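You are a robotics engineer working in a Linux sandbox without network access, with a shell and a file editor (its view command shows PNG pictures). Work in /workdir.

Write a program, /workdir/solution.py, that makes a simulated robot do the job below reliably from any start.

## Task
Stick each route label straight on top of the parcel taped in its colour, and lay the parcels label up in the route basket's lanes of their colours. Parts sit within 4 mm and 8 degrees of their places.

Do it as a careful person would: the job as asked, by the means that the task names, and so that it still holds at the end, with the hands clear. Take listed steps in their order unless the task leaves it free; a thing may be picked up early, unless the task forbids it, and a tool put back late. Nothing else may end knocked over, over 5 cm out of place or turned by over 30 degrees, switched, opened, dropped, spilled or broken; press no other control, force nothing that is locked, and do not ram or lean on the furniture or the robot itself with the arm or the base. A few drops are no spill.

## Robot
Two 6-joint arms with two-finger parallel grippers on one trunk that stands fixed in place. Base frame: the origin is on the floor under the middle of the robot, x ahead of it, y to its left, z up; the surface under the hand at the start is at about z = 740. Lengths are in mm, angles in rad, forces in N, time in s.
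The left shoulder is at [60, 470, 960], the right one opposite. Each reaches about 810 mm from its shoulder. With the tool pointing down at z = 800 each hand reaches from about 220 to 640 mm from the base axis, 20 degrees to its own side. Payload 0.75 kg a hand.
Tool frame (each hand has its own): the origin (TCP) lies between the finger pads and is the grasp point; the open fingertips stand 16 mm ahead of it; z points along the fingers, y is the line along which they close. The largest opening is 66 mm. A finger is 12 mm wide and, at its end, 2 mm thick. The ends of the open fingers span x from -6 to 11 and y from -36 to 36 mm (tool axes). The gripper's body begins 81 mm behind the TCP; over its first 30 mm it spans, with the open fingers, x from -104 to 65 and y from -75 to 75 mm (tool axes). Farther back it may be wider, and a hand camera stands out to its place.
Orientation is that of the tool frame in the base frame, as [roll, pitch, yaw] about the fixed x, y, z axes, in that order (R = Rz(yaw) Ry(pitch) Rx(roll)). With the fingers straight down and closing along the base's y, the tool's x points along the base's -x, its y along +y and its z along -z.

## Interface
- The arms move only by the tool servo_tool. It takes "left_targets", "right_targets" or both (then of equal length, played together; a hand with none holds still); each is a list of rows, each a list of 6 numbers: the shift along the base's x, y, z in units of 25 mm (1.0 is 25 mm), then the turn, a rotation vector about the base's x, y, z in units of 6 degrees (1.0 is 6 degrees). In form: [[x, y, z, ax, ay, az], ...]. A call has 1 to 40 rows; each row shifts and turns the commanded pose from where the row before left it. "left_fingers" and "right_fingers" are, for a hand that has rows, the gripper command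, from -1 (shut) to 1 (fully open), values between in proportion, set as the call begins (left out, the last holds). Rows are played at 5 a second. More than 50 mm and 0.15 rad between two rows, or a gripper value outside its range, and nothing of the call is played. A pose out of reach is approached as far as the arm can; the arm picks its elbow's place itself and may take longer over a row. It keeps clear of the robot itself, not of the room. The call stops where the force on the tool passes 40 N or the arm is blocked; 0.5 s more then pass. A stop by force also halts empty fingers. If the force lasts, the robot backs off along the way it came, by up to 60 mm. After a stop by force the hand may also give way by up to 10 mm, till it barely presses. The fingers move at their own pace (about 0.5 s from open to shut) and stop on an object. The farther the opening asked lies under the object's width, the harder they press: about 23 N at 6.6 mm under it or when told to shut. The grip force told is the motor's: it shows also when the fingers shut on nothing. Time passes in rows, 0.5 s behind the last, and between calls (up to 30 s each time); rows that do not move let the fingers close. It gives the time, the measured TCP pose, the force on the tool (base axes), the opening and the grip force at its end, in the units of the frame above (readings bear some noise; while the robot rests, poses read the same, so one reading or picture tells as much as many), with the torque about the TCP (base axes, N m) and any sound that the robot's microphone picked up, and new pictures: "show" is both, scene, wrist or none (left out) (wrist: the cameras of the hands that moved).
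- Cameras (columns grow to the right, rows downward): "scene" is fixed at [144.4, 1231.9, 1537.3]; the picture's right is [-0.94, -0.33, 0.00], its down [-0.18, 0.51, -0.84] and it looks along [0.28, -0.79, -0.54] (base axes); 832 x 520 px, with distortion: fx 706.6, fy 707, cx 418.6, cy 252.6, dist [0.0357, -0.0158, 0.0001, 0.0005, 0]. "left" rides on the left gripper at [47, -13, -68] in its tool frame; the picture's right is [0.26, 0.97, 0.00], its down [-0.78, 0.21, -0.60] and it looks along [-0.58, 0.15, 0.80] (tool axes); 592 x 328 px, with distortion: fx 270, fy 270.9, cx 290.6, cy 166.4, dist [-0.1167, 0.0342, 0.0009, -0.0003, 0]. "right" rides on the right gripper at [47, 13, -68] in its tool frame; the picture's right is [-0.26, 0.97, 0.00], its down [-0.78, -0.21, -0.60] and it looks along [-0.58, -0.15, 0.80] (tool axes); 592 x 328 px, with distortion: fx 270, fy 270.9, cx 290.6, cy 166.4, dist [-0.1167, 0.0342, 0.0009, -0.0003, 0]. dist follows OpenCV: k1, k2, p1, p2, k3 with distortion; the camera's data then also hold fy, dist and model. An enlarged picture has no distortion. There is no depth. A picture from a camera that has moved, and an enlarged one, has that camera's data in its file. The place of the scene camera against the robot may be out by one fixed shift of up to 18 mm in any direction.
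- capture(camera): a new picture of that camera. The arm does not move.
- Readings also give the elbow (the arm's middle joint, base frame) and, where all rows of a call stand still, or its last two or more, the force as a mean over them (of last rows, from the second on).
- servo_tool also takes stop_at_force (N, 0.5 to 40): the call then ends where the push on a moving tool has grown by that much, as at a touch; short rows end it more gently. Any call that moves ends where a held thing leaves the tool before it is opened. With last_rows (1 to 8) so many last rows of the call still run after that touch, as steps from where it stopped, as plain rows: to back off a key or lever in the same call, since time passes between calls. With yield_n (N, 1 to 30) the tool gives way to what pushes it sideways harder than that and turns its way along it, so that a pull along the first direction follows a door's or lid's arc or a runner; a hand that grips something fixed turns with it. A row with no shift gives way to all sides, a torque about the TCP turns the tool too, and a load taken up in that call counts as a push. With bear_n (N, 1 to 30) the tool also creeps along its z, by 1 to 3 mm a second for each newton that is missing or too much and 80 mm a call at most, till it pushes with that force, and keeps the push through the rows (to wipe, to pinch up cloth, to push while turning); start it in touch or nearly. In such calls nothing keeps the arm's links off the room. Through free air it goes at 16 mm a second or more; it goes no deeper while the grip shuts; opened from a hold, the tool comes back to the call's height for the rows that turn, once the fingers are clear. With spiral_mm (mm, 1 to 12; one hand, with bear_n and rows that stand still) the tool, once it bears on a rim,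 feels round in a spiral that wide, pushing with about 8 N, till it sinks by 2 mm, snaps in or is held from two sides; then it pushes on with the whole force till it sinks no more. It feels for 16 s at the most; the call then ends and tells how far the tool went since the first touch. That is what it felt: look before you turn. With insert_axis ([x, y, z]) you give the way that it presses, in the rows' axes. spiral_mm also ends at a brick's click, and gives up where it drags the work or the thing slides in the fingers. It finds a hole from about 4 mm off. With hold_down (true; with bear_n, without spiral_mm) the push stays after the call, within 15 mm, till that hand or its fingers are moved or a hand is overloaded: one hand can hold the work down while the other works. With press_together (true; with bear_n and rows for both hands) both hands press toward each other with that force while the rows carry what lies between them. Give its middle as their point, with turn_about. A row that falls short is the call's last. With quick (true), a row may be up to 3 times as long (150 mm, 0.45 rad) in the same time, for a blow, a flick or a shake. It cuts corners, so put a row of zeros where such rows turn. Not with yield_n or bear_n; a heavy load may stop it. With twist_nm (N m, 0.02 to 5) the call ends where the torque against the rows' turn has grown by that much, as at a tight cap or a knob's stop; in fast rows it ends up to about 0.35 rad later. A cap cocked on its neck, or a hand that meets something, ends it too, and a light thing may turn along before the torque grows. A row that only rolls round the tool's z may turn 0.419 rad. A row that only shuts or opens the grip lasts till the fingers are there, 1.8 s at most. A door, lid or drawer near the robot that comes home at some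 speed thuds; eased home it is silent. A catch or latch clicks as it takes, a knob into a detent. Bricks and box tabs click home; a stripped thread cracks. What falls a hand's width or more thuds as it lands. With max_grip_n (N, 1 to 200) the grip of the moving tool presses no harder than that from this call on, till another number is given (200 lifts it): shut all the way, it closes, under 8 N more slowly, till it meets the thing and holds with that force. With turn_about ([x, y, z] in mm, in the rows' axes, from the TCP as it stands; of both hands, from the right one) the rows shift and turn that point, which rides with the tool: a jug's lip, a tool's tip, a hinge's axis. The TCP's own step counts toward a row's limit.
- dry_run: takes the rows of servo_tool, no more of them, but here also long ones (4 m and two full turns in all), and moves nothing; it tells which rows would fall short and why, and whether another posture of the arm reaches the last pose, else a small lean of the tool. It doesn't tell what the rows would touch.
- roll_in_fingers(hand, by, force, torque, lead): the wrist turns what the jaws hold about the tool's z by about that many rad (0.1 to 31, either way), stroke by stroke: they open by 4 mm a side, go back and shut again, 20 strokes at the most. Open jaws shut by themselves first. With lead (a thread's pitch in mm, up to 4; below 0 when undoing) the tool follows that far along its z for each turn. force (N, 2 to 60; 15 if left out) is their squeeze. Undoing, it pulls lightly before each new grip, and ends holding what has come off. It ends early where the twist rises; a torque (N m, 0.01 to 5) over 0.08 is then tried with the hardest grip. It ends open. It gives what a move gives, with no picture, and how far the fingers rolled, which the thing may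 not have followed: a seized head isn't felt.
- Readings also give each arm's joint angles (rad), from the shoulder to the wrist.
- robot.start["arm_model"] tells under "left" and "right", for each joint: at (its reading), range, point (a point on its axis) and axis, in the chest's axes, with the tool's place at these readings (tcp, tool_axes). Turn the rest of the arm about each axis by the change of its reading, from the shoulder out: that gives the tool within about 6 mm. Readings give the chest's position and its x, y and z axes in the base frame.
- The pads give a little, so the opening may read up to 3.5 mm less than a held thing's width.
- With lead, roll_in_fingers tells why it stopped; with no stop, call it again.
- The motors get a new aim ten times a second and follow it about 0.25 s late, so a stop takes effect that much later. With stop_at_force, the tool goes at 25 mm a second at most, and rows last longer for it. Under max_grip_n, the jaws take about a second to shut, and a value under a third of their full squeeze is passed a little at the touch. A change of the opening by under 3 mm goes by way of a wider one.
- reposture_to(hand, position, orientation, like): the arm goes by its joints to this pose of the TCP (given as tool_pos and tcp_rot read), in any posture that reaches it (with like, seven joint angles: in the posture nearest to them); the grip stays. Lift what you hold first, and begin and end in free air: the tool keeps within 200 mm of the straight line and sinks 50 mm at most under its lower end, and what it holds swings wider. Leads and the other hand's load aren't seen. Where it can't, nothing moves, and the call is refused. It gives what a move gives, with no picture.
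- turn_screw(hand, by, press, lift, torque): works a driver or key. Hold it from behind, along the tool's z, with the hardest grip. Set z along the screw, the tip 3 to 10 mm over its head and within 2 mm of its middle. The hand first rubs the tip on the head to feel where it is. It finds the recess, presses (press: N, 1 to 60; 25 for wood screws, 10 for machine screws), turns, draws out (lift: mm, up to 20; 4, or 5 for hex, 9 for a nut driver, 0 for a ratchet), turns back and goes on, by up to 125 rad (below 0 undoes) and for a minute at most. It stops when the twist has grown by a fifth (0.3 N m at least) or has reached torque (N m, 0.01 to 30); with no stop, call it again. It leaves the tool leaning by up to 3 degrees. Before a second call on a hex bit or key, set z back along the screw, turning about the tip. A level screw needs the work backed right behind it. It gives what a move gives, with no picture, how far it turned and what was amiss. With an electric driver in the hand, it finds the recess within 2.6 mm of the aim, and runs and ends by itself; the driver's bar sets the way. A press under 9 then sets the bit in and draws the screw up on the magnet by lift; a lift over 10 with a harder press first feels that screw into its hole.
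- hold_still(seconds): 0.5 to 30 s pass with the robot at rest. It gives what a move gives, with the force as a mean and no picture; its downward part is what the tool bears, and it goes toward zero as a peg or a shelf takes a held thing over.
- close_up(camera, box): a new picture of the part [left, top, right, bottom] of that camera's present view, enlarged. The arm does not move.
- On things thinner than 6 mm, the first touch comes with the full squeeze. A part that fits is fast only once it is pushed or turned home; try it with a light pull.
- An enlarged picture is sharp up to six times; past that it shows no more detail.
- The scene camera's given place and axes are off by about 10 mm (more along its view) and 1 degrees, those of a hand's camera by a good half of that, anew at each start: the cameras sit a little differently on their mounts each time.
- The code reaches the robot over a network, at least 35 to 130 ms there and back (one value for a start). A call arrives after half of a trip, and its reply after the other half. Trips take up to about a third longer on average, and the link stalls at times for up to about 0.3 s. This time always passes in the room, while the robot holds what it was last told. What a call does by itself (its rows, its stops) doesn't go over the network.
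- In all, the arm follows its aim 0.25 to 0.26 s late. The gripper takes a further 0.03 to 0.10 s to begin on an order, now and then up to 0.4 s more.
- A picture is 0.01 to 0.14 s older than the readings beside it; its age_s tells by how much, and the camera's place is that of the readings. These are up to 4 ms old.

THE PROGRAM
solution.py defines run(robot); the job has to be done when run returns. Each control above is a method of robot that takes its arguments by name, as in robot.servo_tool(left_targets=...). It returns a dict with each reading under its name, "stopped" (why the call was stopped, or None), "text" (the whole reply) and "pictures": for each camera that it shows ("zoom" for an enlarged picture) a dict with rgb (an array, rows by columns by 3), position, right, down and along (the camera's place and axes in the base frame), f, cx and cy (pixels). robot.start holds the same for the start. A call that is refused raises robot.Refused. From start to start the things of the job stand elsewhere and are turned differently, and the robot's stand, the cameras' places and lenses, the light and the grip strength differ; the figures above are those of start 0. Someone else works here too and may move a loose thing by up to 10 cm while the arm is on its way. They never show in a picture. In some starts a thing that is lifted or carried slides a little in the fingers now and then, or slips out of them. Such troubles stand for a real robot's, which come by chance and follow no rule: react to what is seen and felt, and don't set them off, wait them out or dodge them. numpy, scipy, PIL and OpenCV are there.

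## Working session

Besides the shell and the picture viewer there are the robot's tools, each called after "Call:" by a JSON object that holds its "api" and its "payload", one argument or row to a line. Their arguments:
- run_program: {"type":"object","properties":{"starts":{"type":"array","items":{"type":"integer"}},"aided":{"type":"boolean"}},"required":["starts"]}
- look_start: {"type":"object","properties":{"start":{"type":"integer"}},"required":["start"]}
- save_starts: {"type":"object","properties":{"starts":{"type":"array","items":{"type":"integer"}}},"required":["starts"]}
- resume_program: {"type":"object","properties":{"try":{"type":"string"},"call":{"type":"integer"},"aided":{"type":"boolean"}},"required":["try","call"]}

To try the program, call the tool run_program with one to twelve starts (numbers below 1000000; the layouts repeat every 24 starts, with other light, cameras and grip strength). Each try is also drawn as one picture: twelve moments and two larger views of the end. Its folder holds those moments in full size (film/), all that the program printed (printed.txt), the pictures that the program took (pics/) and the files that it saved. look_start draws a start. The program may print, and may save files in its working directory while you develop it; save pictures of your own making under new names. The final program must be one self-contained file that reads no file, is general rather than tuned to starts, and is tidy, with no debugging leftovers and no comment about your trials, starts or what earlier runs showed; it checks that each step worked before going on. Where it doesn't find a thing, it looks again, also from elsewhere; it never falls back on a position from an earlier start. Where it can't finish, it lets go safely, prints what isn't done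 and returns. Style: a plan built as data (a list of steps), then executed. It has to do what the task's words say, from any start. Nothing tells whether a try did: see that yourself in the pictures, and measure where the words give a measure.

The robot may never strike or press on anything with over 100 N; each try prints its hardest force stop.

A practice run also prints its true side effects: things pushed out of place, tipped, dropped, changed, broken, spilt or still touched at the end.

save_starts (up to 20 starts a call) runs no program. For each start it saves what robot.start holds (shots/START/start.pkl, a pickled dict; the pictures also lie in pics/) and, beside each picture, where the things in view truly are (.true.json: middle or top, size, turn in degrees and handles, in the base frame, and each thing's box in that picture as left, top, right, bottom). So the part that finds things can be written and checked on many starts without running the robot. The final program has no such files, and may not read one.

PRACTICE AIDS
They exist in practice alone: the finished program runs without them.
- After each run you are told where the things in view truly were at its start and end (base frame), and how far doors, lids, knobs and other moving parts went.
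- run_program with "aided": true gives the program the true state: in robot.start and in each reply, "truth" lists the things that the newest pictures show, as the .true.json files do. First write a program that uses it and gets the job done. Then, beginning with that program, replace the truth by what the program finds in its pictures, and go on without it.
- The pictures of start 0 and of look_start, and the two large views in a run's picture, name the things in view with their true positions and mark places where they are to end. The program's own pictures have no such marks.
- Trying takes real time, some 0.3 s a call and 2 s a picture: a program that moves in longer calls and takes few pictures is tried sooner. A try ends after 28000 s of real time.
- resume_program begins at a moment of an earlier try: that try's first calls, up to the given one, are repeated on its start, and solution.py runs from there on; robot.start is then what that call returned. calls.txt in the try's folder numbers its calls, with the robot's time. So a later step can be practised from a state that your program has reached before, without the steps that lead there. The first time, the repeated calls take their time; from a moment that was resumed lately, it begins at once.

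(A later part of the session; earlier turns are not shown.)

Call:
{"api": "run_program", "payload": {
  "starts": [0,16,3,4,6,9,10,12,13,14,15,18],
  "aided": true
}}

```text
start 0: the program ran to its end; ended at 946 s after 706 calls; force stops 0; side effects: none; picture: runs/036_start0/film.png
truly, at the start (base frame, mm): route basket middle [578.0, 290.0, 787.0], turned -79.0 degrees; red-taped parcel middle [313.0, 69.0, 765.0], turned 88.0 degrees; red route label middle [560.0, -49.0, 815.0], turned -102.0 degrees; yellow-taped parcel middle [311.0, 530.0, 761.0], turned 43.0 degrees; yellow route label middle [522.0, -228.0, 815.0], turned -102.0 degrees; green-taped parcel middle [366.0, -174.0, 768.0], turned -104.0 degrees; green route label middle [573.0, 11.0, 815.0], turned -102.0 degrees; purple-taped parcel middle [341.0, 264.0, 763.0], turned 124.0 degrees; purple route label middle [535.0, -168.0, 815.0], turned -102.0 degrees; orange-taped parcel middle [344.0, 396.0, 766.0], turned -75.0 degrees; orange route label middle [548.0, -108.0, 815.0], turned -102.0 degrees; label dispenser middle [582.0, -115.0, 777.0], turned -102.0 degrees
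truly, at the end (base frame, mm): route basket middle [578.0, 290.0, 787.0], turned -79.0 degrees; red-taped parcel middle [549.0, 435.0, 769.0], turned -79.0 degrees; red route label middle [548.0, 434.0, 794.0], turned -79.0 degrees; yellow-taped parcel middle [564.0, 362.0, 765.0], turned -79.0 degrees; yellow route label middle [565.0, 361.0, 786.0], turned -79.0 degrees; green-taped parcel middle [579.0, 291.0, 772.0], turned 101.0 degrees; green route label middle [578.0, 290.0, 800.0], turned -79.0 degrees; purple-taped parcel middle [593.0, 218.0, 767.0], turned 101.0 degrees; purple route label middle [592.0, 218.0, 790.0], turned -79.0 degrees; orange-taped parcel middle [607.0, 144.0, 770.0], turned -79.0 degrees; orange route label middle [607.0, 144.0, 797.0], turned -79.0 degrees; leaflet middle [807.0, 213.0, 873.0], turned -90.0 degrees; track roller middle [525.0, -535.0, 762.0], turned 90.0 degrees; label dispenser middle [582.0, -115.0, 777.0], turned -102.0 degrees; track roller middle [525.0, -578.0, 762.0], turned 90.0 degrees; brake roller middle [525.0, -615.0, 762.0], turned 90.0 degrees
truly, parts that move: brown folding box left front ear turns from 90 (shut) to 0 (open) degrees: -0 at the start, -0 to -0 on the way, -0 at the end
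stick ('yellow',) L49: the yellow has been moved
wall 1533 red L-1,-1,0 P-1,-0,0 yel L1,-1,0 P-0,-1,0 gre L-1,-1,-0 P1,1,0 pur L-1,0,-0 P1,0,0 ora L0,-0,0 P1,-1,0

start 16: the program ran to its end; ended at 972 s after 707 calls; force stops 0; side effects: none; picture: runs/036_start16/film.png
truly, at the start (base frame, mm): route basket middle [624.0, 400.0, 787.0], turned 83.0 degrees; red-taped parcel middle [398.0, 101.0, 765.0], turned 10.0 degrees; red route label middle [539.0, -85.0, 815.0], turned -84.0 degrees; yellow-taped parcel middle [435.0, 582.0, 761.0], turned 107.0 degrees; yellow route label middle [559.0, -267.0, 815.0], turned -84.0 degrees; green-taped parcel middle [696.0, 107.0, 768.0], turned 179.0 degrees; green route label middle [533.0, -25.0, 815.0], turned -84.0 degrees; purple-taped parcel middle [344.0, 269.0, 763.0], turned 52.0 degrees; purple route label middle [553.0, -207.0, 815.0], turned -84.0 degrees; orange-taped parcel middle [359.0, 397.0, 766.0], turned 66.0 degrees; orange route label middle [546.0, -146.0, 815.0], turned -84.0 degrees; label dispenser middle [581.0, -142.0, 777.0], turned -84.0 degrees
truly, at the end (base frame, mm): route basket middle [624.0, 400.0, 787.0], turned 83.0 degrees; red-taped parcel middle [604.0, 253.0, 769.0], turned 82.0 degrees; red route label middle [604.0, 254.0, 794.0], turned 82.0 degrees; yellow-taped parcel middle [614.0, 326.0, 765.0], turned -97.0 degrees; yellow route label middle [614.0, 327.0, 786.0], turned 82.0 degrees; green-taped parcel middle [625.0, 401.0, 772.0], turned 82.0 degrees; green route label middle [625.0, 402.0, 800.0], turned 82.0 degrees; purple-taped parcel middle [634.0, 474.0, 767.0], turned 83.0 degrees; purple route label middle [635.0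, 472.0, 791.0], turned 83.0 degrees; orange-taped parcel middle [643.0, 548.0, 770.0], turned 82.0 degrees; orange route label middle [643.0, 549.0, 797.0], turned 82.0 degrees; leaflet middle [855.0, 212.0, 873.0], turned -93.0 degrees; plaster box middle [555.0, 680.0, 751.0], turned 5.0 degrees; label dispenser middle [582.0, -142.0, 777.0], turned -84.0 degrees; track roller middle [575.0, -535.0, 762.0], turned 90.0 degrees; hand cream box middle [405.0, 680.0, 753.0], turned -5.0 degrees
truly, parts that move: brown folding box inner wall turns from 90 (shut) to 0 (open) degrees: -0 at the start, -0 to -0 on the way, -0 at the end; brown folding box wall top turns from 90 (shut) to 0 (open) degrees: -0 at the start, -0 to -0 on the way, -0 at the end; brown folding box left front ear turns from 90 (shut) to 0 (open) degrees: -0 at the start, -0 to -0 on the way, -0 at the end; brown folding box front wall turns from 90 (shut) to 0 (open) degrees: -0 at the start, -0 to -0 on the way, -0 at the end; brown folding box right front ear turns from 90 (shut) to 0 (open) degrees: -0 at the start, -0 to -0 on the way, -0 at the end
fetch ('orange',) L102: the orange has been moved
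wall 1418 red L0,-1,0 P2,0,-1 yel L0,-1,-1 P1,1,0 gre L0,-1,0 P-1,-1,-1 pur L-1,2,-0 P-1,-1,0 ora L0,-1,0 P-1,-1,-1

start 3: the program ran to its end; ended at 899 s after 673 calls; force stops 0; side effects: none; picture: runs/036_start3/film.png
truly, at the start (base frame, mm): route basket middle [527.0, 320.0, 787.0], turned -82.0 degrees; red-taped parcel middle [344.0, 17.0, 765.0], turned -123.0 degrees; red route label middle [469.0, -34.0, 815.0], turned -87.0 degrees; yellow-taped parcel middle [336.0, 549.0, 761.0], turned 6.0 degrees; yellow route label middle [477.0, -217.0, 815.0], turned -87.0 degrees; green-taped parcel middle [367.0, -155.0, 768.0], turned -17.0 degrees; green route label middle [466.0, 27.0, 815.0], turned -87.0 degrees; purple-taped parcel middle [361.0, 333.0, 763.0], turned -168.0 degrees; purple route label middle [474.0, -156.0, 815.0], turned -87.0 degrees; orange-taped parcel middle [353.0, 196.0, 766.0], turned -150.0 degrees; orange route label middle [472.0, -95.0, 815.0], turned -87.0 degrees; label dispenser middle [507.0, -94.0, 777.0], turned -87.0 degrees
truly, at the end (base frame, mm): route basket middle [527.0, 320.0, 787.0], turned -82.0 degrees; red-taped parcel middle [508.0, 468.0, 769.0], turned -82.0 degrees; red route label middle [507.0, 467.0, 795.0], turned -82.0 degrees; yellow-taped parcel middle [517.0, 395.0, 765.0], turned -83.0 degrees; yellow route label middle [517.0, 395.0, 786.0], turned -82.0 degrees; green-taped parcel middle [528.0, 321.0, 772.0], turned -83.0 degrees; green route label middle [527.0, 320.0, 800.0], turned -83.0 degrees; purple-taped parcel middle [538.0, 246.0, 767.0], turned 98.0 degrees; purple route label middle [537.0, 247.0, 790.0], turned -82.0 degrees; orange-taped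 parcel middle [547.0, 173.0, 770.0], turned 98.0 degrees; orange route label middle [546.0, 173.0, 797.0], turned -82.0 degrees; leaflet middle [771.0, 263.0, 873.0], turned -94.0 degrees; label dispenser middle [507.0, -93.0, 777.0], turned -88.0 degrees; track roller middle [525.0, -535.0, 762.0], turned 90.0 degrees; track roller middle [525.0, -578.0, 762.0], turned 90.0 degrees; plaster box middle [505.0, 680.0, 751.0], turned 5.0 degrees
truly, parts that move: brown folding box left front ear turns from 90 (shut) to 0 (open) degrees: -0 at the start, -0 to -0 on the way, -0 at the end; brown folding box left side turns from 90 (shut) to 0 (open) degrees: -0 at the start, -0 to -0 on the way, -0 at the end; brown folding box inner wall turns from 90 (shut) to 0 (open) degrees: -0 at the start, -0 to -0 on the way, -0 at the end; brown folding box wall top turns from 90 (shut) to 0 (open) degrees: -0 at the start, -0 to -0 on the way, -0 at the end
wall 1466 red L-1,-1,0 P2,1,0 yel L0,0,1 P1,2,-1 gre L-1,-1,0 P1,1,-1 pur L-1,1,-0 P1,-1,0 ora L-1,0,-0 P-1,-0,0

start 4: the program ran to its end; ended at 942 s after 683 calls; force stops 0; side effects: none; picture: runs/036_start4/film.png
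truly, at the start (base frame, mm): route basket middle [559.0, 297.0, 787.0], turned 71.0 degrees; red-taped parcel middle [427.0, -5.0, 765.0], turned 95.0 degrees; red route label middle [560.0, -72.0, 815.0], turned -82.0 degrees; yellow-taped parcel middle [330.0, 439.0, 761.0], turned 143.0 degrees; yellow route label middle [585.0, -253.0, 815.0], turned -82.0 degrees; green-taped parcel middle [379.0, -200.0, 768.0], turned -84.0 degrees; green route label middle [552.0, -11.0, 815.0], turned -82.0 degrees; purple-taped parcel middle [318.0, 137.0, 763.0], turned -69.0 degrees; purple route label middle [577.0, -193.0, 815.0], turned -82.0 degrees; orange-taped parcel middle [335.0, 269.0, 766.0], turned -102.0 degrees; orange route label middle [569.0, -132.0, 815.0], turned -82.0 degrees; label dispenser middle [603.0, -128.0, 777.0], turned -82.0 degrees
truly, at the end (base frame, mm): route basket middle [559.0, 297.0, 787.0], turned 71.0 degrees; red-taped parcel middle [511.0, 158.0, 769.0], turned 71.0 degrees; red route label middle [512.0, 157.0, 794.0], turned 71.0 degrees; yellow-taped parcel middle [535.0, 228.0, 765.0], turned -109.0 degrees; yellow route label middle [535.0, 229.0, 786.0], turned 71.0 degrees; green-taped parcel middle [560.0, 296.0, 772.0], turned 71.0 degrees; green route label middle [562.0, 294.0, 800.0], turned 71.0 degrees; purple-taped parcel middle [584.0, 367.0, 767.0], turned 71.0 degrees; purple route label middle [584.0, 367.0, 790.0], turned 71.0 degrees; orange-taped parcel middle [610.0, 437.0, 770.0], turned -109.0 degrees; orange route label middle [611.0, 437.0, 797.0], turned 71.0 degrees; leaflet middle [816.0, 98.0, 873.0], turned -91.0 degrees; plaster box middle [505.0, 580.0, 751.0], turned 5.0 degrees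; label dispenser middle [606.0, -127.0, 777.0], turned -83.0 degrees; hand cream box middle [355.0, 580.0, 753.0], turned -5.0 degrees; track roller middle [525.0, -635.0, 762.0], turned 90.0 degrees
truly, parts that move: brown folding box left front ear turns from 90 (shut) to 0 (open) degrees: -0 at the start, -0 to -0 on the way, -0 at the end; brown folding box left side turns from 90 (shut) to 0 (open) degrees: -0 at the start, -0 to -0 on the way, -0 at the end; brown folding box front wall turns from 90 (shut) to 0 (open) degrees: -0 at the start, -0 to -0 on the way, -0 at the end; brown folding box inner wall turns from 90 (shut) to 0 (open) degrees: -0 at the start, -0 to -0 on the way, -0 at the end; brown folding box wall top turns from 90 (shut) to 0 (open) degrees: -0 at the start, -0 to -0 on the way, -0 at the end; brown folding box right front ear turns from 90 (shut) to 0 (open) degrees: -0 at the start, -0 to -0 on the way, -0 at the end
wall 1464 red L-1,1,-0 P0,-1,0 yel L0,-1,0 P0,-1,0 gre L-3,1,-0 P-1,1,0 pur L0,0,-0 P-1,-0,0 ora L-1,-0,0 P-3,-1,0

start 6: the program ran to its end; ended at 100 s after 53 calls; force stops 0; side effects: none; picture: runs/036_start6/film.png
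truly, at the start (base frame, mm): route basket middle [506.0, 315.0, 787.0], turned -94.0 degrees; red-taped parcel middle [340.0, 108.0, 765.0], turned -167.0 degrees; red route label middle [540.0, -56.0, 815.0], turned -107.0 degrees; yellow-taped parcel middle [332.0, 514.0, 761.0], turned -164.0 degrees; yellow route label middle [486.0, -230.0, 815.0], turned -107.0 degrees; green-taped parcel middle [386.0, -29.0, 768.0], turned -32.0 degrees; green route label middle [558.0, 3.0, 815.0], turned -107.0 degrees; purple-taped parcel middle [317.0, 234.0, 763.0], turned -120.0 degrees; purple route label middle [504.0, -172.0, 815.0], turned -107.0 degrees; orange-taped parcel middle [324.0, 378.0, 766.0], turned 71.0 degrees; orange route label middle [522.0, -114.0, 815.0], turned -107.0 degrees; label dispenser middle [555.0, -124.0, 777.0], turned -107.0 degrees
truly, at the end (base frame, mm): route basket middle [506.0, 315.0, 787.0], turned -94.0 degrees; red-taped parcel middle [340.0, 108.0, 765.0], turned -167.0 degrees; red route label middle [540.0, -56.0, 815.0], turned -107.0 degrees; yellow-taped parcel middle [332.0, 514.0, 761.0], turned -164.0 degrees; yellow route label middle [486.0, -230.0, 815.0], turned -107.0 degrees; green-taped parcel middle [386.0, -29.0, 768.0], turned -32.0 degrees; green route label middle [558.0, 3.0, 815.0], turned -107.0 degrees; purple-taped parcel middle [317.0, 234.0, 763.0], turned -120.0 degrees; purple route label middle [504.0, -172.0, 815.0], turned -107.0 degrees; orange-taped parcel middle [324.0, 378.0, 766.0], turned 71.0 degrees; orange route label middle [522.0, -114.0, 815.0], turned -107.0 degrees; label dispenser middle [555.0, -124.0, 777.0], turned -107.0 degrees
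truly, parts that move: brown folding box left front ear turns from 90 (shut) to 0 (open) degrees: -0 at the start, -0 to -0 on the way, -0 at the end; brown folding box left side turns from 90 (shut) to 0 (open) degrees: -0 at the start, -0 to -0 on the way, -0 at the end
fetch ('red',) L8: the left camera does not see the red where it was
fetch ('red',) L11: the left camera does not see the red where it was
fetch ('red',) L14: the left camera does not see the red where it was
fetch ('red',) L17: the left camera does not see the red where it was
wall 290 red yel gre pur ora

start 9: the program ran to its end; ended at 932 s after 670 calls; force stops 0; side effects: none; picture: runs/036_start9/film.png
truly, at the start (base frame, mm): route basket middle [608.0, 366.0, 787.0], turned -107.0 degrees; red-taped parcel middle [383.0, -20.0, 765.0], turned 3.0 degrees; red route label middle [517.0, -17.0, 815.0], turned -107.0 degrees; yellow-taped parcel middle [425.0, 574.0, 761.0], turned -6.0 degrees; yellow route label middle [463.0, -192.0, 815.0], turned -107.0 degrees; green-taped parcel middle [346.0, 166.0, 768.0], turned 31.0 degrees; green route label middle [535.0, 41.0, 815.0], turned -107.0 degrees; purple-taped parcel middle [420.0, 307.0, 763.0], turned 11.0 degrees; purple route label middle [481.0, -134.0, 815.0], turned -107.0 degrees; orange-taped parcel middle [387.0, 431.0, 766.0], turned -107.0 degrees; orange route label middle [499.0, -76.0, 815.0], turned -107.0 degrees; label dispenser middle [532.0, -86.0, 777.0], turned -107.0 degrees
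truly, at the end (base frame, mm): route basket middle [608.0, 366.0, 787.0], turned -107.0 degrees; red-taped parcel middle [649.0, 509.0, 769.0], turned -107.0 degrees; red route label middle [648.0, 508.0, 794.0], turned -106.0 degrees; yellow-taped parcel middle [630.0, 437.0, 765.0], turned -106.0 degrees; yellow route label middle [629.0, 437.0, 786.0], turned -106.0 degrees; green-taped parcel middle [607.0, 366.0, 772.0], turned -107.0 degrees; green route label middle [606.0, 364.0, 800.0], turned -106.0 degrees; purple-taped parcel middle [587.0, 296.0, 767.0], turned -107.0 degrees; purple route label middle [585.0, 296.0, 790.0], turned -106.0 degrees; orange-taped parcel middle [566.0, 224.0, 770.0], turned 74.0 degrees; orange route label middle [565.0, 224.0, 797.0], turned -106.0 degrees; leaflet middle [869.0, 250.0, 873.0], turned -90.0 degrees; label dispenser middle [533.0, -86.0, 777.0], turned -107.0 degrees; track roller middle [575.0, -484.0, 762.0], turned 90.0 degrees; track roller middle [575.0, -527.0, 762.0], turned 90.0 degrees; brake roller middle [575.0, -565.0, 762.0], turned 90.0 degrees
truly, parts that move: brown folding box inner wall turns from 90 (shut) to 0 (open) degrees: -0 at the start, -0 to -0 on the way, -0 at the end; brown folding box wall top turns from 90 (shut) to 0 (open) degrees: -0 at the start, -0 to -0 on the way, -0 at the end; brown folding box left front ear turns from 90 (shut) to 0 (open) degrees: -0 at the start, -0 to -0 on the way, -0 at the end; brown folding box front wall turns from 90 (shut) to 0 (open) degrees: -0 at the start, -0 to -0 on the way, -0 at the end
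fetch ('purple',) L69: the left camera does not see the purple where it was
wall 1461 red L-1,-1,1 P-3,1,0 yel L-1,-0,0 P0,0,1 gre L-0,-2,1 P-1,-0,0 pur L-2,-1,1 P0,1,0 ora L-1,-0,-0 P1,-0,1

start 10: the program ran to its end; ended at 380 s after 267 calls; force stops 0; side effects: none; picture: runs/036_start10/film.png
truly, at the start (base frame, mm): route basket middle [550.0, 348.0, 787.0], turned 82.0 degrees; red-taped parcel middle [318.0, -60.0, 765.0], turned -84.0 degrees; red route label middle [558.0, -23.0, 815.0], turned -100.0 degrees; yellow-taped parcel middle [354.0, 481.0, 761.0], turned -56.0 degrees; yellow route label middle [527.0, -203.0, 815.0], turned -100.0 degrees; green-taped parcel middle [335.0, 53.0, 768.0], turned -174.0 degrees; green route label middle [569.0, 37.0, 815.0], turned -100.0 degrees; purple-taped parcel middle [341.0, 185.0, 763.0], turned -10.0 degrees; purple route label middle [537.0, -143.0, 815.0], turned -100.0 degrees; orange-taped parcel middle [315.0, 304.0, 766.0], turned -91.0 degrees; orange route label middle [548.0, -83.0, 815.0], turned -100.0 degrees; label dispenser middle [582.0, -89.0, 777.0], turned -100.0 degrees; leaflet middle [801.0, 179.0, 873.0], turned -87.0 degrees
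truly, at the end (base frame, mm): route basket middle [550.0, 348.0, 787.0], turned 82.0 degrees; red-taped parcel middle [482.0, 5.0, 765.0], turned 151.0 degrees; red route label middle [558.0, -25.0, 815.0], turned -100.0 degrees; yellow-taped parcel middle [354.0, 481.0, 761.0], turned -56.0 degrees; yellow route label middle [527.0, -203.0, 815.0], turned -100.0 degrees; green-taped parcel middle [330.0, 52.0, 768.0], turned -171.0 degrees; green route label middle [569.0, 37.0, 815.0], turned -100.0 degrees; purple-taped parcel middle [341.0, 185.0, 763.0], turned -10.0 degrees; purple route label middle [538.0, -143.0, 815.0], turned -100.0 degrees; orange-taped parcel middle [571.0, 496.0, 770.0], turned 82.0 degrees; orange route label middle [571.0, 496.0, 797.0], turned 82.0 degrees; label dispenser middle [583.0, -89.0, 777.0], turned -100.0 degrees; leaflet middle [801.0, 179.0, 873.0], turned -87.0 degrees; hand cream box middle [355.0, 730.0, 753.0], turned -5.0 degrees; plaster box middle [505.0, 730.0, 751.0], turned 5.0 degrees
truly, parts that move: brown folding box left front ear turns from 90 (shut) to 0 (open) degrees: -0 at the start, -0 to -0 on the way, -0 at the end; brown folding box left side turns from 90 (shut) to 0 (open) degrees: -0 at the start, -0 to -0 on the way, -0 at the end; brown folding box inner wall turns from 90 (shut) to 0 (open) degrees: -0 at the start, -0 to -0 on the way, -0 at the end
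stick ('red',) L52: the red has been moved
fetch ('red',) L54: it found no way there; nothing moved
stick ('red',) L54: it found no way there; nothing moved
fetch ('red',) L56: it found no way there; nothing moved
stick ('red',) L56: it found no way there; nothing moved
wall 721 red yel gre pur ora L0,0,0 P-0,-1,0

start 12: the program ran to its end; ended at 981 s after 712 calls; force stops 0; side effects: none; picture: runs/036_start12/film.png
truly, at the start (base frame, mm): route basket middle [530.0, 306.0, 787.0], turned 91.0 degrees; red-taped parcel middle [315.0, 132.0, 765.0], turned -62.0 degrees; red route label middle [497.0, -31.0, 815.0], turned -94.0 degrees; yellow-taped parcel middle [278.0, 445.0, 761.0], turned -84.0 degrees; yellow route label middle [483.0, -213.0, 815.0], turned -94.0 degrees; green-taped parcel middle [343.0, -44.0, 768.0], turned -96.0 degrees; green route label middle [501.0, 30.0, 815.0], turned -94.0 degrees; purple-taped parcel middle [358.0, 236.0, 763.0], turned -93.0 degrees; purple route label middle [487.0, -152.0, 815.0], turned -94.0 degrees; orange-taped parcel middle [358.0, 346.0, 766.0], turned -71.0 degrees; orange route label middle [492.0, -92.0, 815.0], turned -94.0 degrees; label dispenser middle [527.0, -94.0, 777.0], turned -94.0 degrees
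truly, at the end (base frame, mm): route basket middle [530.0, 306.0, 787.0], turned 91.0 degrees; red-taped parcel middle [531.0, 157.0, 769.0], turned 90.0 degrees; red route label middle [532.0, 159.0, 794.0], turned 91.0 degrees; yellow-taped parcel middle [530.0, 233.0, 765.0], turned 91.0 degrees; yellow route label middle [532.0, 235.0, 786.0], turned 90.0 degrees; green-taped parcel middle [530.0, 305.0, 772.0], turned -89.0 degrees; green route label middle [531.0, 305.0, 800.0], turned 91.0 degrees; purple-taped parcel middle [529.0, 379.0, 767.0], turned -89.0 degrees; purple route label middle [530.0, 381.0, 790.0], turned 91.0 degrees; orange-taped parcel middle [528.0, 454.0, 770.0], turned 91.0 degrees; orange route label middle [529.0, 454.0, 797.0], turned 91.0 degrees; leaflet middle [749.0, 166.0, 873.0], turned -89.0 degrees; label dispenser middle [528.0, -94.0, 777.0], turned -94.0 degrees; track roller middle [475.0, -585.0, 762.0], turned 90.0 degrees; track roller middle [475.0, -628.0, 762.0], turned 90.0 degrees; brake roller middle [475.0, -665.0, 762.0], turned 90.0 degrees
truly, parts that move: brown folding box inner wall turns from 90 (shut) to 0 (open) degrees: -0 at the start, -0 to -0 on the way, -0 at the end; brown folding box wall top turns from 90 (shut) to 0 (open) degrees: -0 at the start, -0 to -0 on the way, -0 at the end
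fetch ('orange',) L69: the orange has been moved
wall 1542 red L-1,-2,1 P2,1,-1 yel L-2,-2,-1 P1,-1,0 gre L-1,0,0 P0,1,0 pur L-1,-2,0 P-0,1,0 ora L-1,0,-0 P-1,-0,0

start 13: the program ran to its end; ended at 901 s after 663 calls; force stops 0; side effects: none; picture: runs/036_start13/film.png
truly, at the start (base frame, mm): route basket middle [570.0, 196.0, 787.0], turned -90.0 degrees; red-taped parcel middle [363.0, 70.0, 765.0], turned 151.0 degrees; red route label middle [551.0, -132.0, 815.0], turned -88.0 degrees; yellow-taped parcel middle [453.0, 484.0, 761.0], turned -87.0 degrees; yellow route label middle [557.0, -315.0, 815.0], turned -88.0 degrees; green-taped parcel middle [369.0, -257.0, 768.0], turned 115.0 degrees; green route label middle [549.0, -71.0, 815.0], turned -88.0 degrees; purple-taped parcel middle [341.0, 229.0, 763.0], turned -80.0 degrees; purple route label middle [555.0, -254.0, 815.0], turned -88.0 degrees; orange-taped parcel middle [365.0, 317.0, 766.0], turned 85.0 degrees; orange route label middle [553.0, -193.0, 815.0], turned -88.0 degrees; label dispenser middle [588.0, -192.0, 777.0], turned -88.0 degrees
truly, at the end (base frame, mm): route basket middle [570.0, 196.0, 787.0], turned -90.0 degrees; red-taped parcel middle [572.0, 344.0, 769.0], turned 89.0 degrees; red route label middle [572.0, 343.0, 794.0], turned -90.0 degrees; yellow-taped parcel middle [572.0, 269.0, 765.0], turned -90.0 degrees; yellow route label middle [571.0, 269.0, 786.0], turned -90.0 degrees; green-taped parcel middle [570.0, 196.0, 772.0], turned 90.0 degrees; green route label middle [569.0, 197.0, 800.0], turned -90.0 degrees; purple-taped parcel middle [571.0, 121.0, 767.0], turned -90.0 degrees; purple route label middle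 [570.0, 122.0, 790.0], turned -90.0 degrees; orange-taped parcel middle [570.0, 47.0, 770.0], turned -90.0 degrees; orange route label middle [570.0, 48.0, 797.0], turned -90.0 degrees; leaflet middle [797.0, 233.0, 873.0], turned -95.0 degrees; label dispenser middle [588.0, -192.0, 777.0], turned -88.0 degrees; track roller middle [525.0, -585.0, 762.0], turned 90.0 degrees; track roller middle [525.0, -628.0, 762.0], turned 90.0 degrees
truly, parts that move: brown folding box inner wall turns from 90 (shut) to 0 (open) degrees: -0 at the start, -0 to -0 on the way, -0 at the end; brown folding box wall top turns from 90 (shut) to 0 (open) degrees: -0 at the start, -0 to -0 on the way, -0 at the end; brown folding box front wall turns from 90 (shut) to 0 (open) degrees: -0 at the start, -0 to -0 on the way, -0 at the end
wall 1483 red L0,-1,1 P2,0,-1 yel L-1,0,0 P2,-1,0 gre L-1,1,0 P0,0,0 pur L-1,1,0 P1,-1,0 ora L0,1,0 P0,-1,0

start 14: the program ran to its end; ended at 1127 s after 765 calls; force stops 0; side effects: none; picture: runs/036_start14/film.png
truly, at the start (base frame, mm): route basket middle [613.0, 279.0, 787.0], turned -106.0 degrees; red-taped parcel middle [356.0, -99.0, 765.0], turned 153.0 degrees; red route label middle [544.0, -95.0, 815.0], turned -110.0 degrees; yellow-taped parcel middle [343.0, 132.0, 761.0], turned -75.0 degrees; yellow route label middle [482.0, -267.0, 815.0], turned -110.0 degrees; green-taped parcel middle [359.0, 27.0, 768.0], turned -109.0 degrees; green route label middle [565.0, -38.0, 815.0], turned -110.0 degrees; purple-taped parcel middle [384.0, 239.0, 763.0], turned -113.0 degrees; purple route label middle [502.0, -210.0, 815.0], turned -110.0 degrees; orange-taped parcel middle [390.0, 387.0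, 766.0], turned -64.0 degrees; orange route label middle [523.0, -153.0, 815.0], turned -110.0 degrees; label dispenser middle [556.0, -164.0, 777.0], turned -110.0 degrees
truly, at the end (base frame, mm): route basket middle [614.0, 279.0, 787.0], turned -106.0 degrees; red-taped parcel middle [655.0, 421.0, 769.0], turned 74.0 degrees; red route label middle [654.0, 421.0, 794.0], turned -106.0 degrees; yellow-taped parcel middle [636.0, 349.0, 765.0], turned -106.0 degrees; yellow route label middle [635.0, 348.0, 786.0], turned -105.0 degrees; green-taped parcel middle [614.0, 279.0, 772.0], turned 74.0 degrees; green route label middle [614.0, 279.0, 800.0], turned -106.0 degrees; purple-taped parcel middle [594.0, 207.0, 767.0], turned 74.0 degrees; purple route label middle [593.0, 208.0, 790.0], turned -106.0 degrees; orange-taped parcel middle [574.0, 137.0, 770.0], turned -107.0 degrees; orange route label middle [573.0, 138.0, 797.0], turned -107.0 degrees; plaster box middle [555.0, 630.0, 751.0], turned 5.0 degrees; label dispenser middle [557.0, -164.0, 777.0], turned -110.0 degrees; leaflet middle [861.0, 155.0, 873.0], turned -90.0 degrees; hand cream box middle [405.0, 630.0, 753.0], turned -5.0 degrees; brown folding box inner wall middle [480.0, 736.0, 741.0], turned to -0.0 degrees (shut 90.0, open 0.0)
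truly, parts that move: brown folding box left front ear turns from 90 (shut) to 0 (open) degrees: -0 at the start, -0 to -0 on the way, -0 at the end; brown folding box left side turns from 90 (shut) to 0 (open) degrees: -0 at the start, -0 to -0 on the way, -0 at the end; brown folding box inner wall turns from 90 (shut) to 0 (open) degrees: -0 at the start, -0 to -0 on the way, -0 at the end; brown folding box wall top turns from 90 (shut) to 0 (open) degrees: -0 at the start, -0 to -0 on the way, -0 at the end
stick ('green',) L124: the right hand was held up on its way
wall 1796 red L-1,-0,-0 P0,-0,0 yel L-1,-1,1 P2,-1,0 gre L0,0,-0 P0,0,0 pur L-1,1,-0 P1,-1,0 ora L-1,1,-0 P1,0,-1

start 15: the program ran to its end; ended at 958 s after 694 calls; force stops 0; side effects: none; picture: runs/036_start15/film.png
truly, at the start (base frame, mm): route basket middle [621.0, 358.0, 787.0], turned -105.0 degrees; red-taped parcel middle [387.0, 197.0, 765.0], turned -15.0 degrees; red route label middle [481.0, 17.0, 815.0], turned -99.0 degrees; yellow-taped parcel middle [456.0, 637.0, 761.0], turned 73.0 degrees; yellow route label middle [453.0, -164.0, 815.0], turned -99.0 degrees; green-taped parcel middle [380.0, 20.0, 768.0], turned -169.0 degrees; green route label middle [490.0, 77.0, 815.0], turned -99.0 degrees; purple-taped parcel middle [322.0, 489.0, 763.0], turned -176.0 degrees; purple route label middle [462.0, -104.0, 815.0], turned -99.0 degrees; orange-taped parcel middle [407.0, 412.0, 766.0], turned -5.0 degrees; orange route label middle [472.0, -43.0, 815.0], turned -99.0 degrees; label dispenser middle [506.0, -49.0, 777.0], turned -99.0 degrees
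truly, at the end (base frame, mm): route basket middle [621.0, 358.0, 787.0], turned -105.0 degrees; red-taped parcel middle [659.0, 501.0, 769.0], turned -104.0 degrees; red route label middle [658.0, 500.0, 794.0], turned -105.0 degrees; yellow-taped parcel middle [640.0, 430.0, 765.0], turned -105.0 degrees; yellow route label middle [639.0, 430.0, 786.0], turned -105.0 degrees; green-taped parcel middle [622.0, 359.0, 772.0], turned 75.0 degrees; green route label middle [621.0, 358.0, 800.0], turned -105.0 degrees; purple-taped parcel middle [602.0, 287.0, 767.0], turned 75.0 degrees; purple route label middle [601.0, 287.0, 790.0], turned -105.0 degrees; orange-taped parcel middle [584.0, 215.0, 770.0], turned -105.0 degrees; orange route label middle [584.0, 216.0, 797.0], turned -105.0 degrees; leaflet middle [867.0, 244.0, 873.0], turned -90.0 degrees; label dispenser middle [507.0, -49.0, 777.0], turned -99.0 degrees; track roller middle [575.0, -485.0, 762.0], turned 90.0 degrees; track roller middle [575.0, -528.0, 762.0], turned 90.0 degrees; brake roller middle [575.0, -565.0, 762.0], turned 90.0 degrees
truly, parts that move: brown folding box inner wall turns from 90 (shut) to 0 (open) degrees: -0 at the start, -0 to -0 on the way, -0 at the end; brown folding box wall top turns from 90 (shut) to 0 (open) degrees: -0 at the start, -0 to -0 on the way, -0 at the end; brown folding box front wall turns from 90 (shut) to 0 (open) degrees: -0 at the start, -0 to -0 on the way, -0 at the end
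stick ('purple',) L81: the purple has been moved
wall 1463 red L-1,-1,-1 P-0,-0,1 yel L-1,-0,-0 P-0,0,0 gre L-1,-1,0 P1,1,0 pur L-1,-0,0 P0,1,0 ora L-0,1,-0 P1,0,0

start 18: the program ran to its end; ended at 967 s after 682 calls; force stops 0; side effects: none; picture: runs/036_start18/film.png
truly, at the start (base frame, mm): route basket middle [535.0, 256.0, 787.0], turned -92.0 degrees; red-taped parcel middle [343.0, 90.0, 765.0], turned -116.0 degrees; red route label middle [491.0, -118.0, 815.0], turned -89.0 degrees; yellow-taped parcel middle [302.0, 404.0, 761.0], turned -11.0 degrees; yellow route label middle [494.0, -301.0, 815.0], turned -89.0 degrees; green-taped parcel middle [334.0, -63.0, 768.0], turned -58.0 degrees; green route label middle [489.0, -57.0, 815.0], turned -89.0 degrees; purple-taped parcel middle [315.0, 274.0, 763.0], turned -98.0 degrees; purple route label middle [493.0, -240.0, 815.0], turned -89.0 degrees; orange-taped parcel middle [399.0, 423.0, 766.0], turned -179.0 degrees; orange route label middle [492.0, -179.0, 815.0], turned -89.0 degrees; label dispenser middle [527.0, -178.0, 777.0], turned -89.0 degrees
truly, at the end (base frame, mm): route basket middle [535.0, 256.0, 787.0], turned -92.0 degrees; red-taped parcel middle [542.0, 404.0, 769.0], turned 88.0 degrees; red route label middle [541.0, 404.0, 794.0], turned -92.0 degrees; yellow-taped parcel middle [538.0, 331.0, 765.0], turned -92.0 degrees; yellow route label middle [538.0, 332.0, 786.0], turned -93.0 degrees; green-taped parcel middle [534.0, 257.0, 772.0], turned -93.0 degrees; green route label middle [533.0, 255.0, 800.0], turned -93.0 degrees; purple-taped parcel middle [533.0, 182.0, 767.0], turned 87.0 degrees; purple route label middle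 [532.0, 182.0, 790.0], turned -93.0 degrees; orange-taped parcel middle [529.0, 108.0, 770.0], turned 88.0 degrees; orange route label middle [528.0, 109.0, 797.0], turned -92.0 degrees; leaflet middle [739.0, 112.0, 873.0], turned -90.0 degrees; label dispenser middle [528.0, -178.0, 777.0], turned -89.0 degrees; track roller middle [525.0, -585.0, 762.0], turned 90.0 degrees; plaster box middle [505.0, 630.0, 751.0], turned 5.0 degrees; track roller middle [525.0, -628.0, 762.0], turned 90.0 degrees
truly, parts that move: brown folding box left front ear turns from 90 (shut) to 0 (open) degrees: -0 at the start, -0 to -0 on the way, -0 at the end; brown folding box inner wall turns from 90 (shut) to 0 (open) degrees: -0 at the start, -0 to -0 on the way, -0 at the end; brown folding box wall top turns from 90 (shut) to 0 (open) degrees: -0 at the start, -0 to -0 on the way, -0 at the end
fetch ('red',) L6: the red has been moved
wall 1492 red L-1,-0,0 P2,0,0 yel L-0,1,-1 P0,1,0 gre L-1,-2,-0 P-1,1,-1 pur L-1,-0,-0 P1,-0,-1 ora L-1,1,0 P-1,-0,0
```

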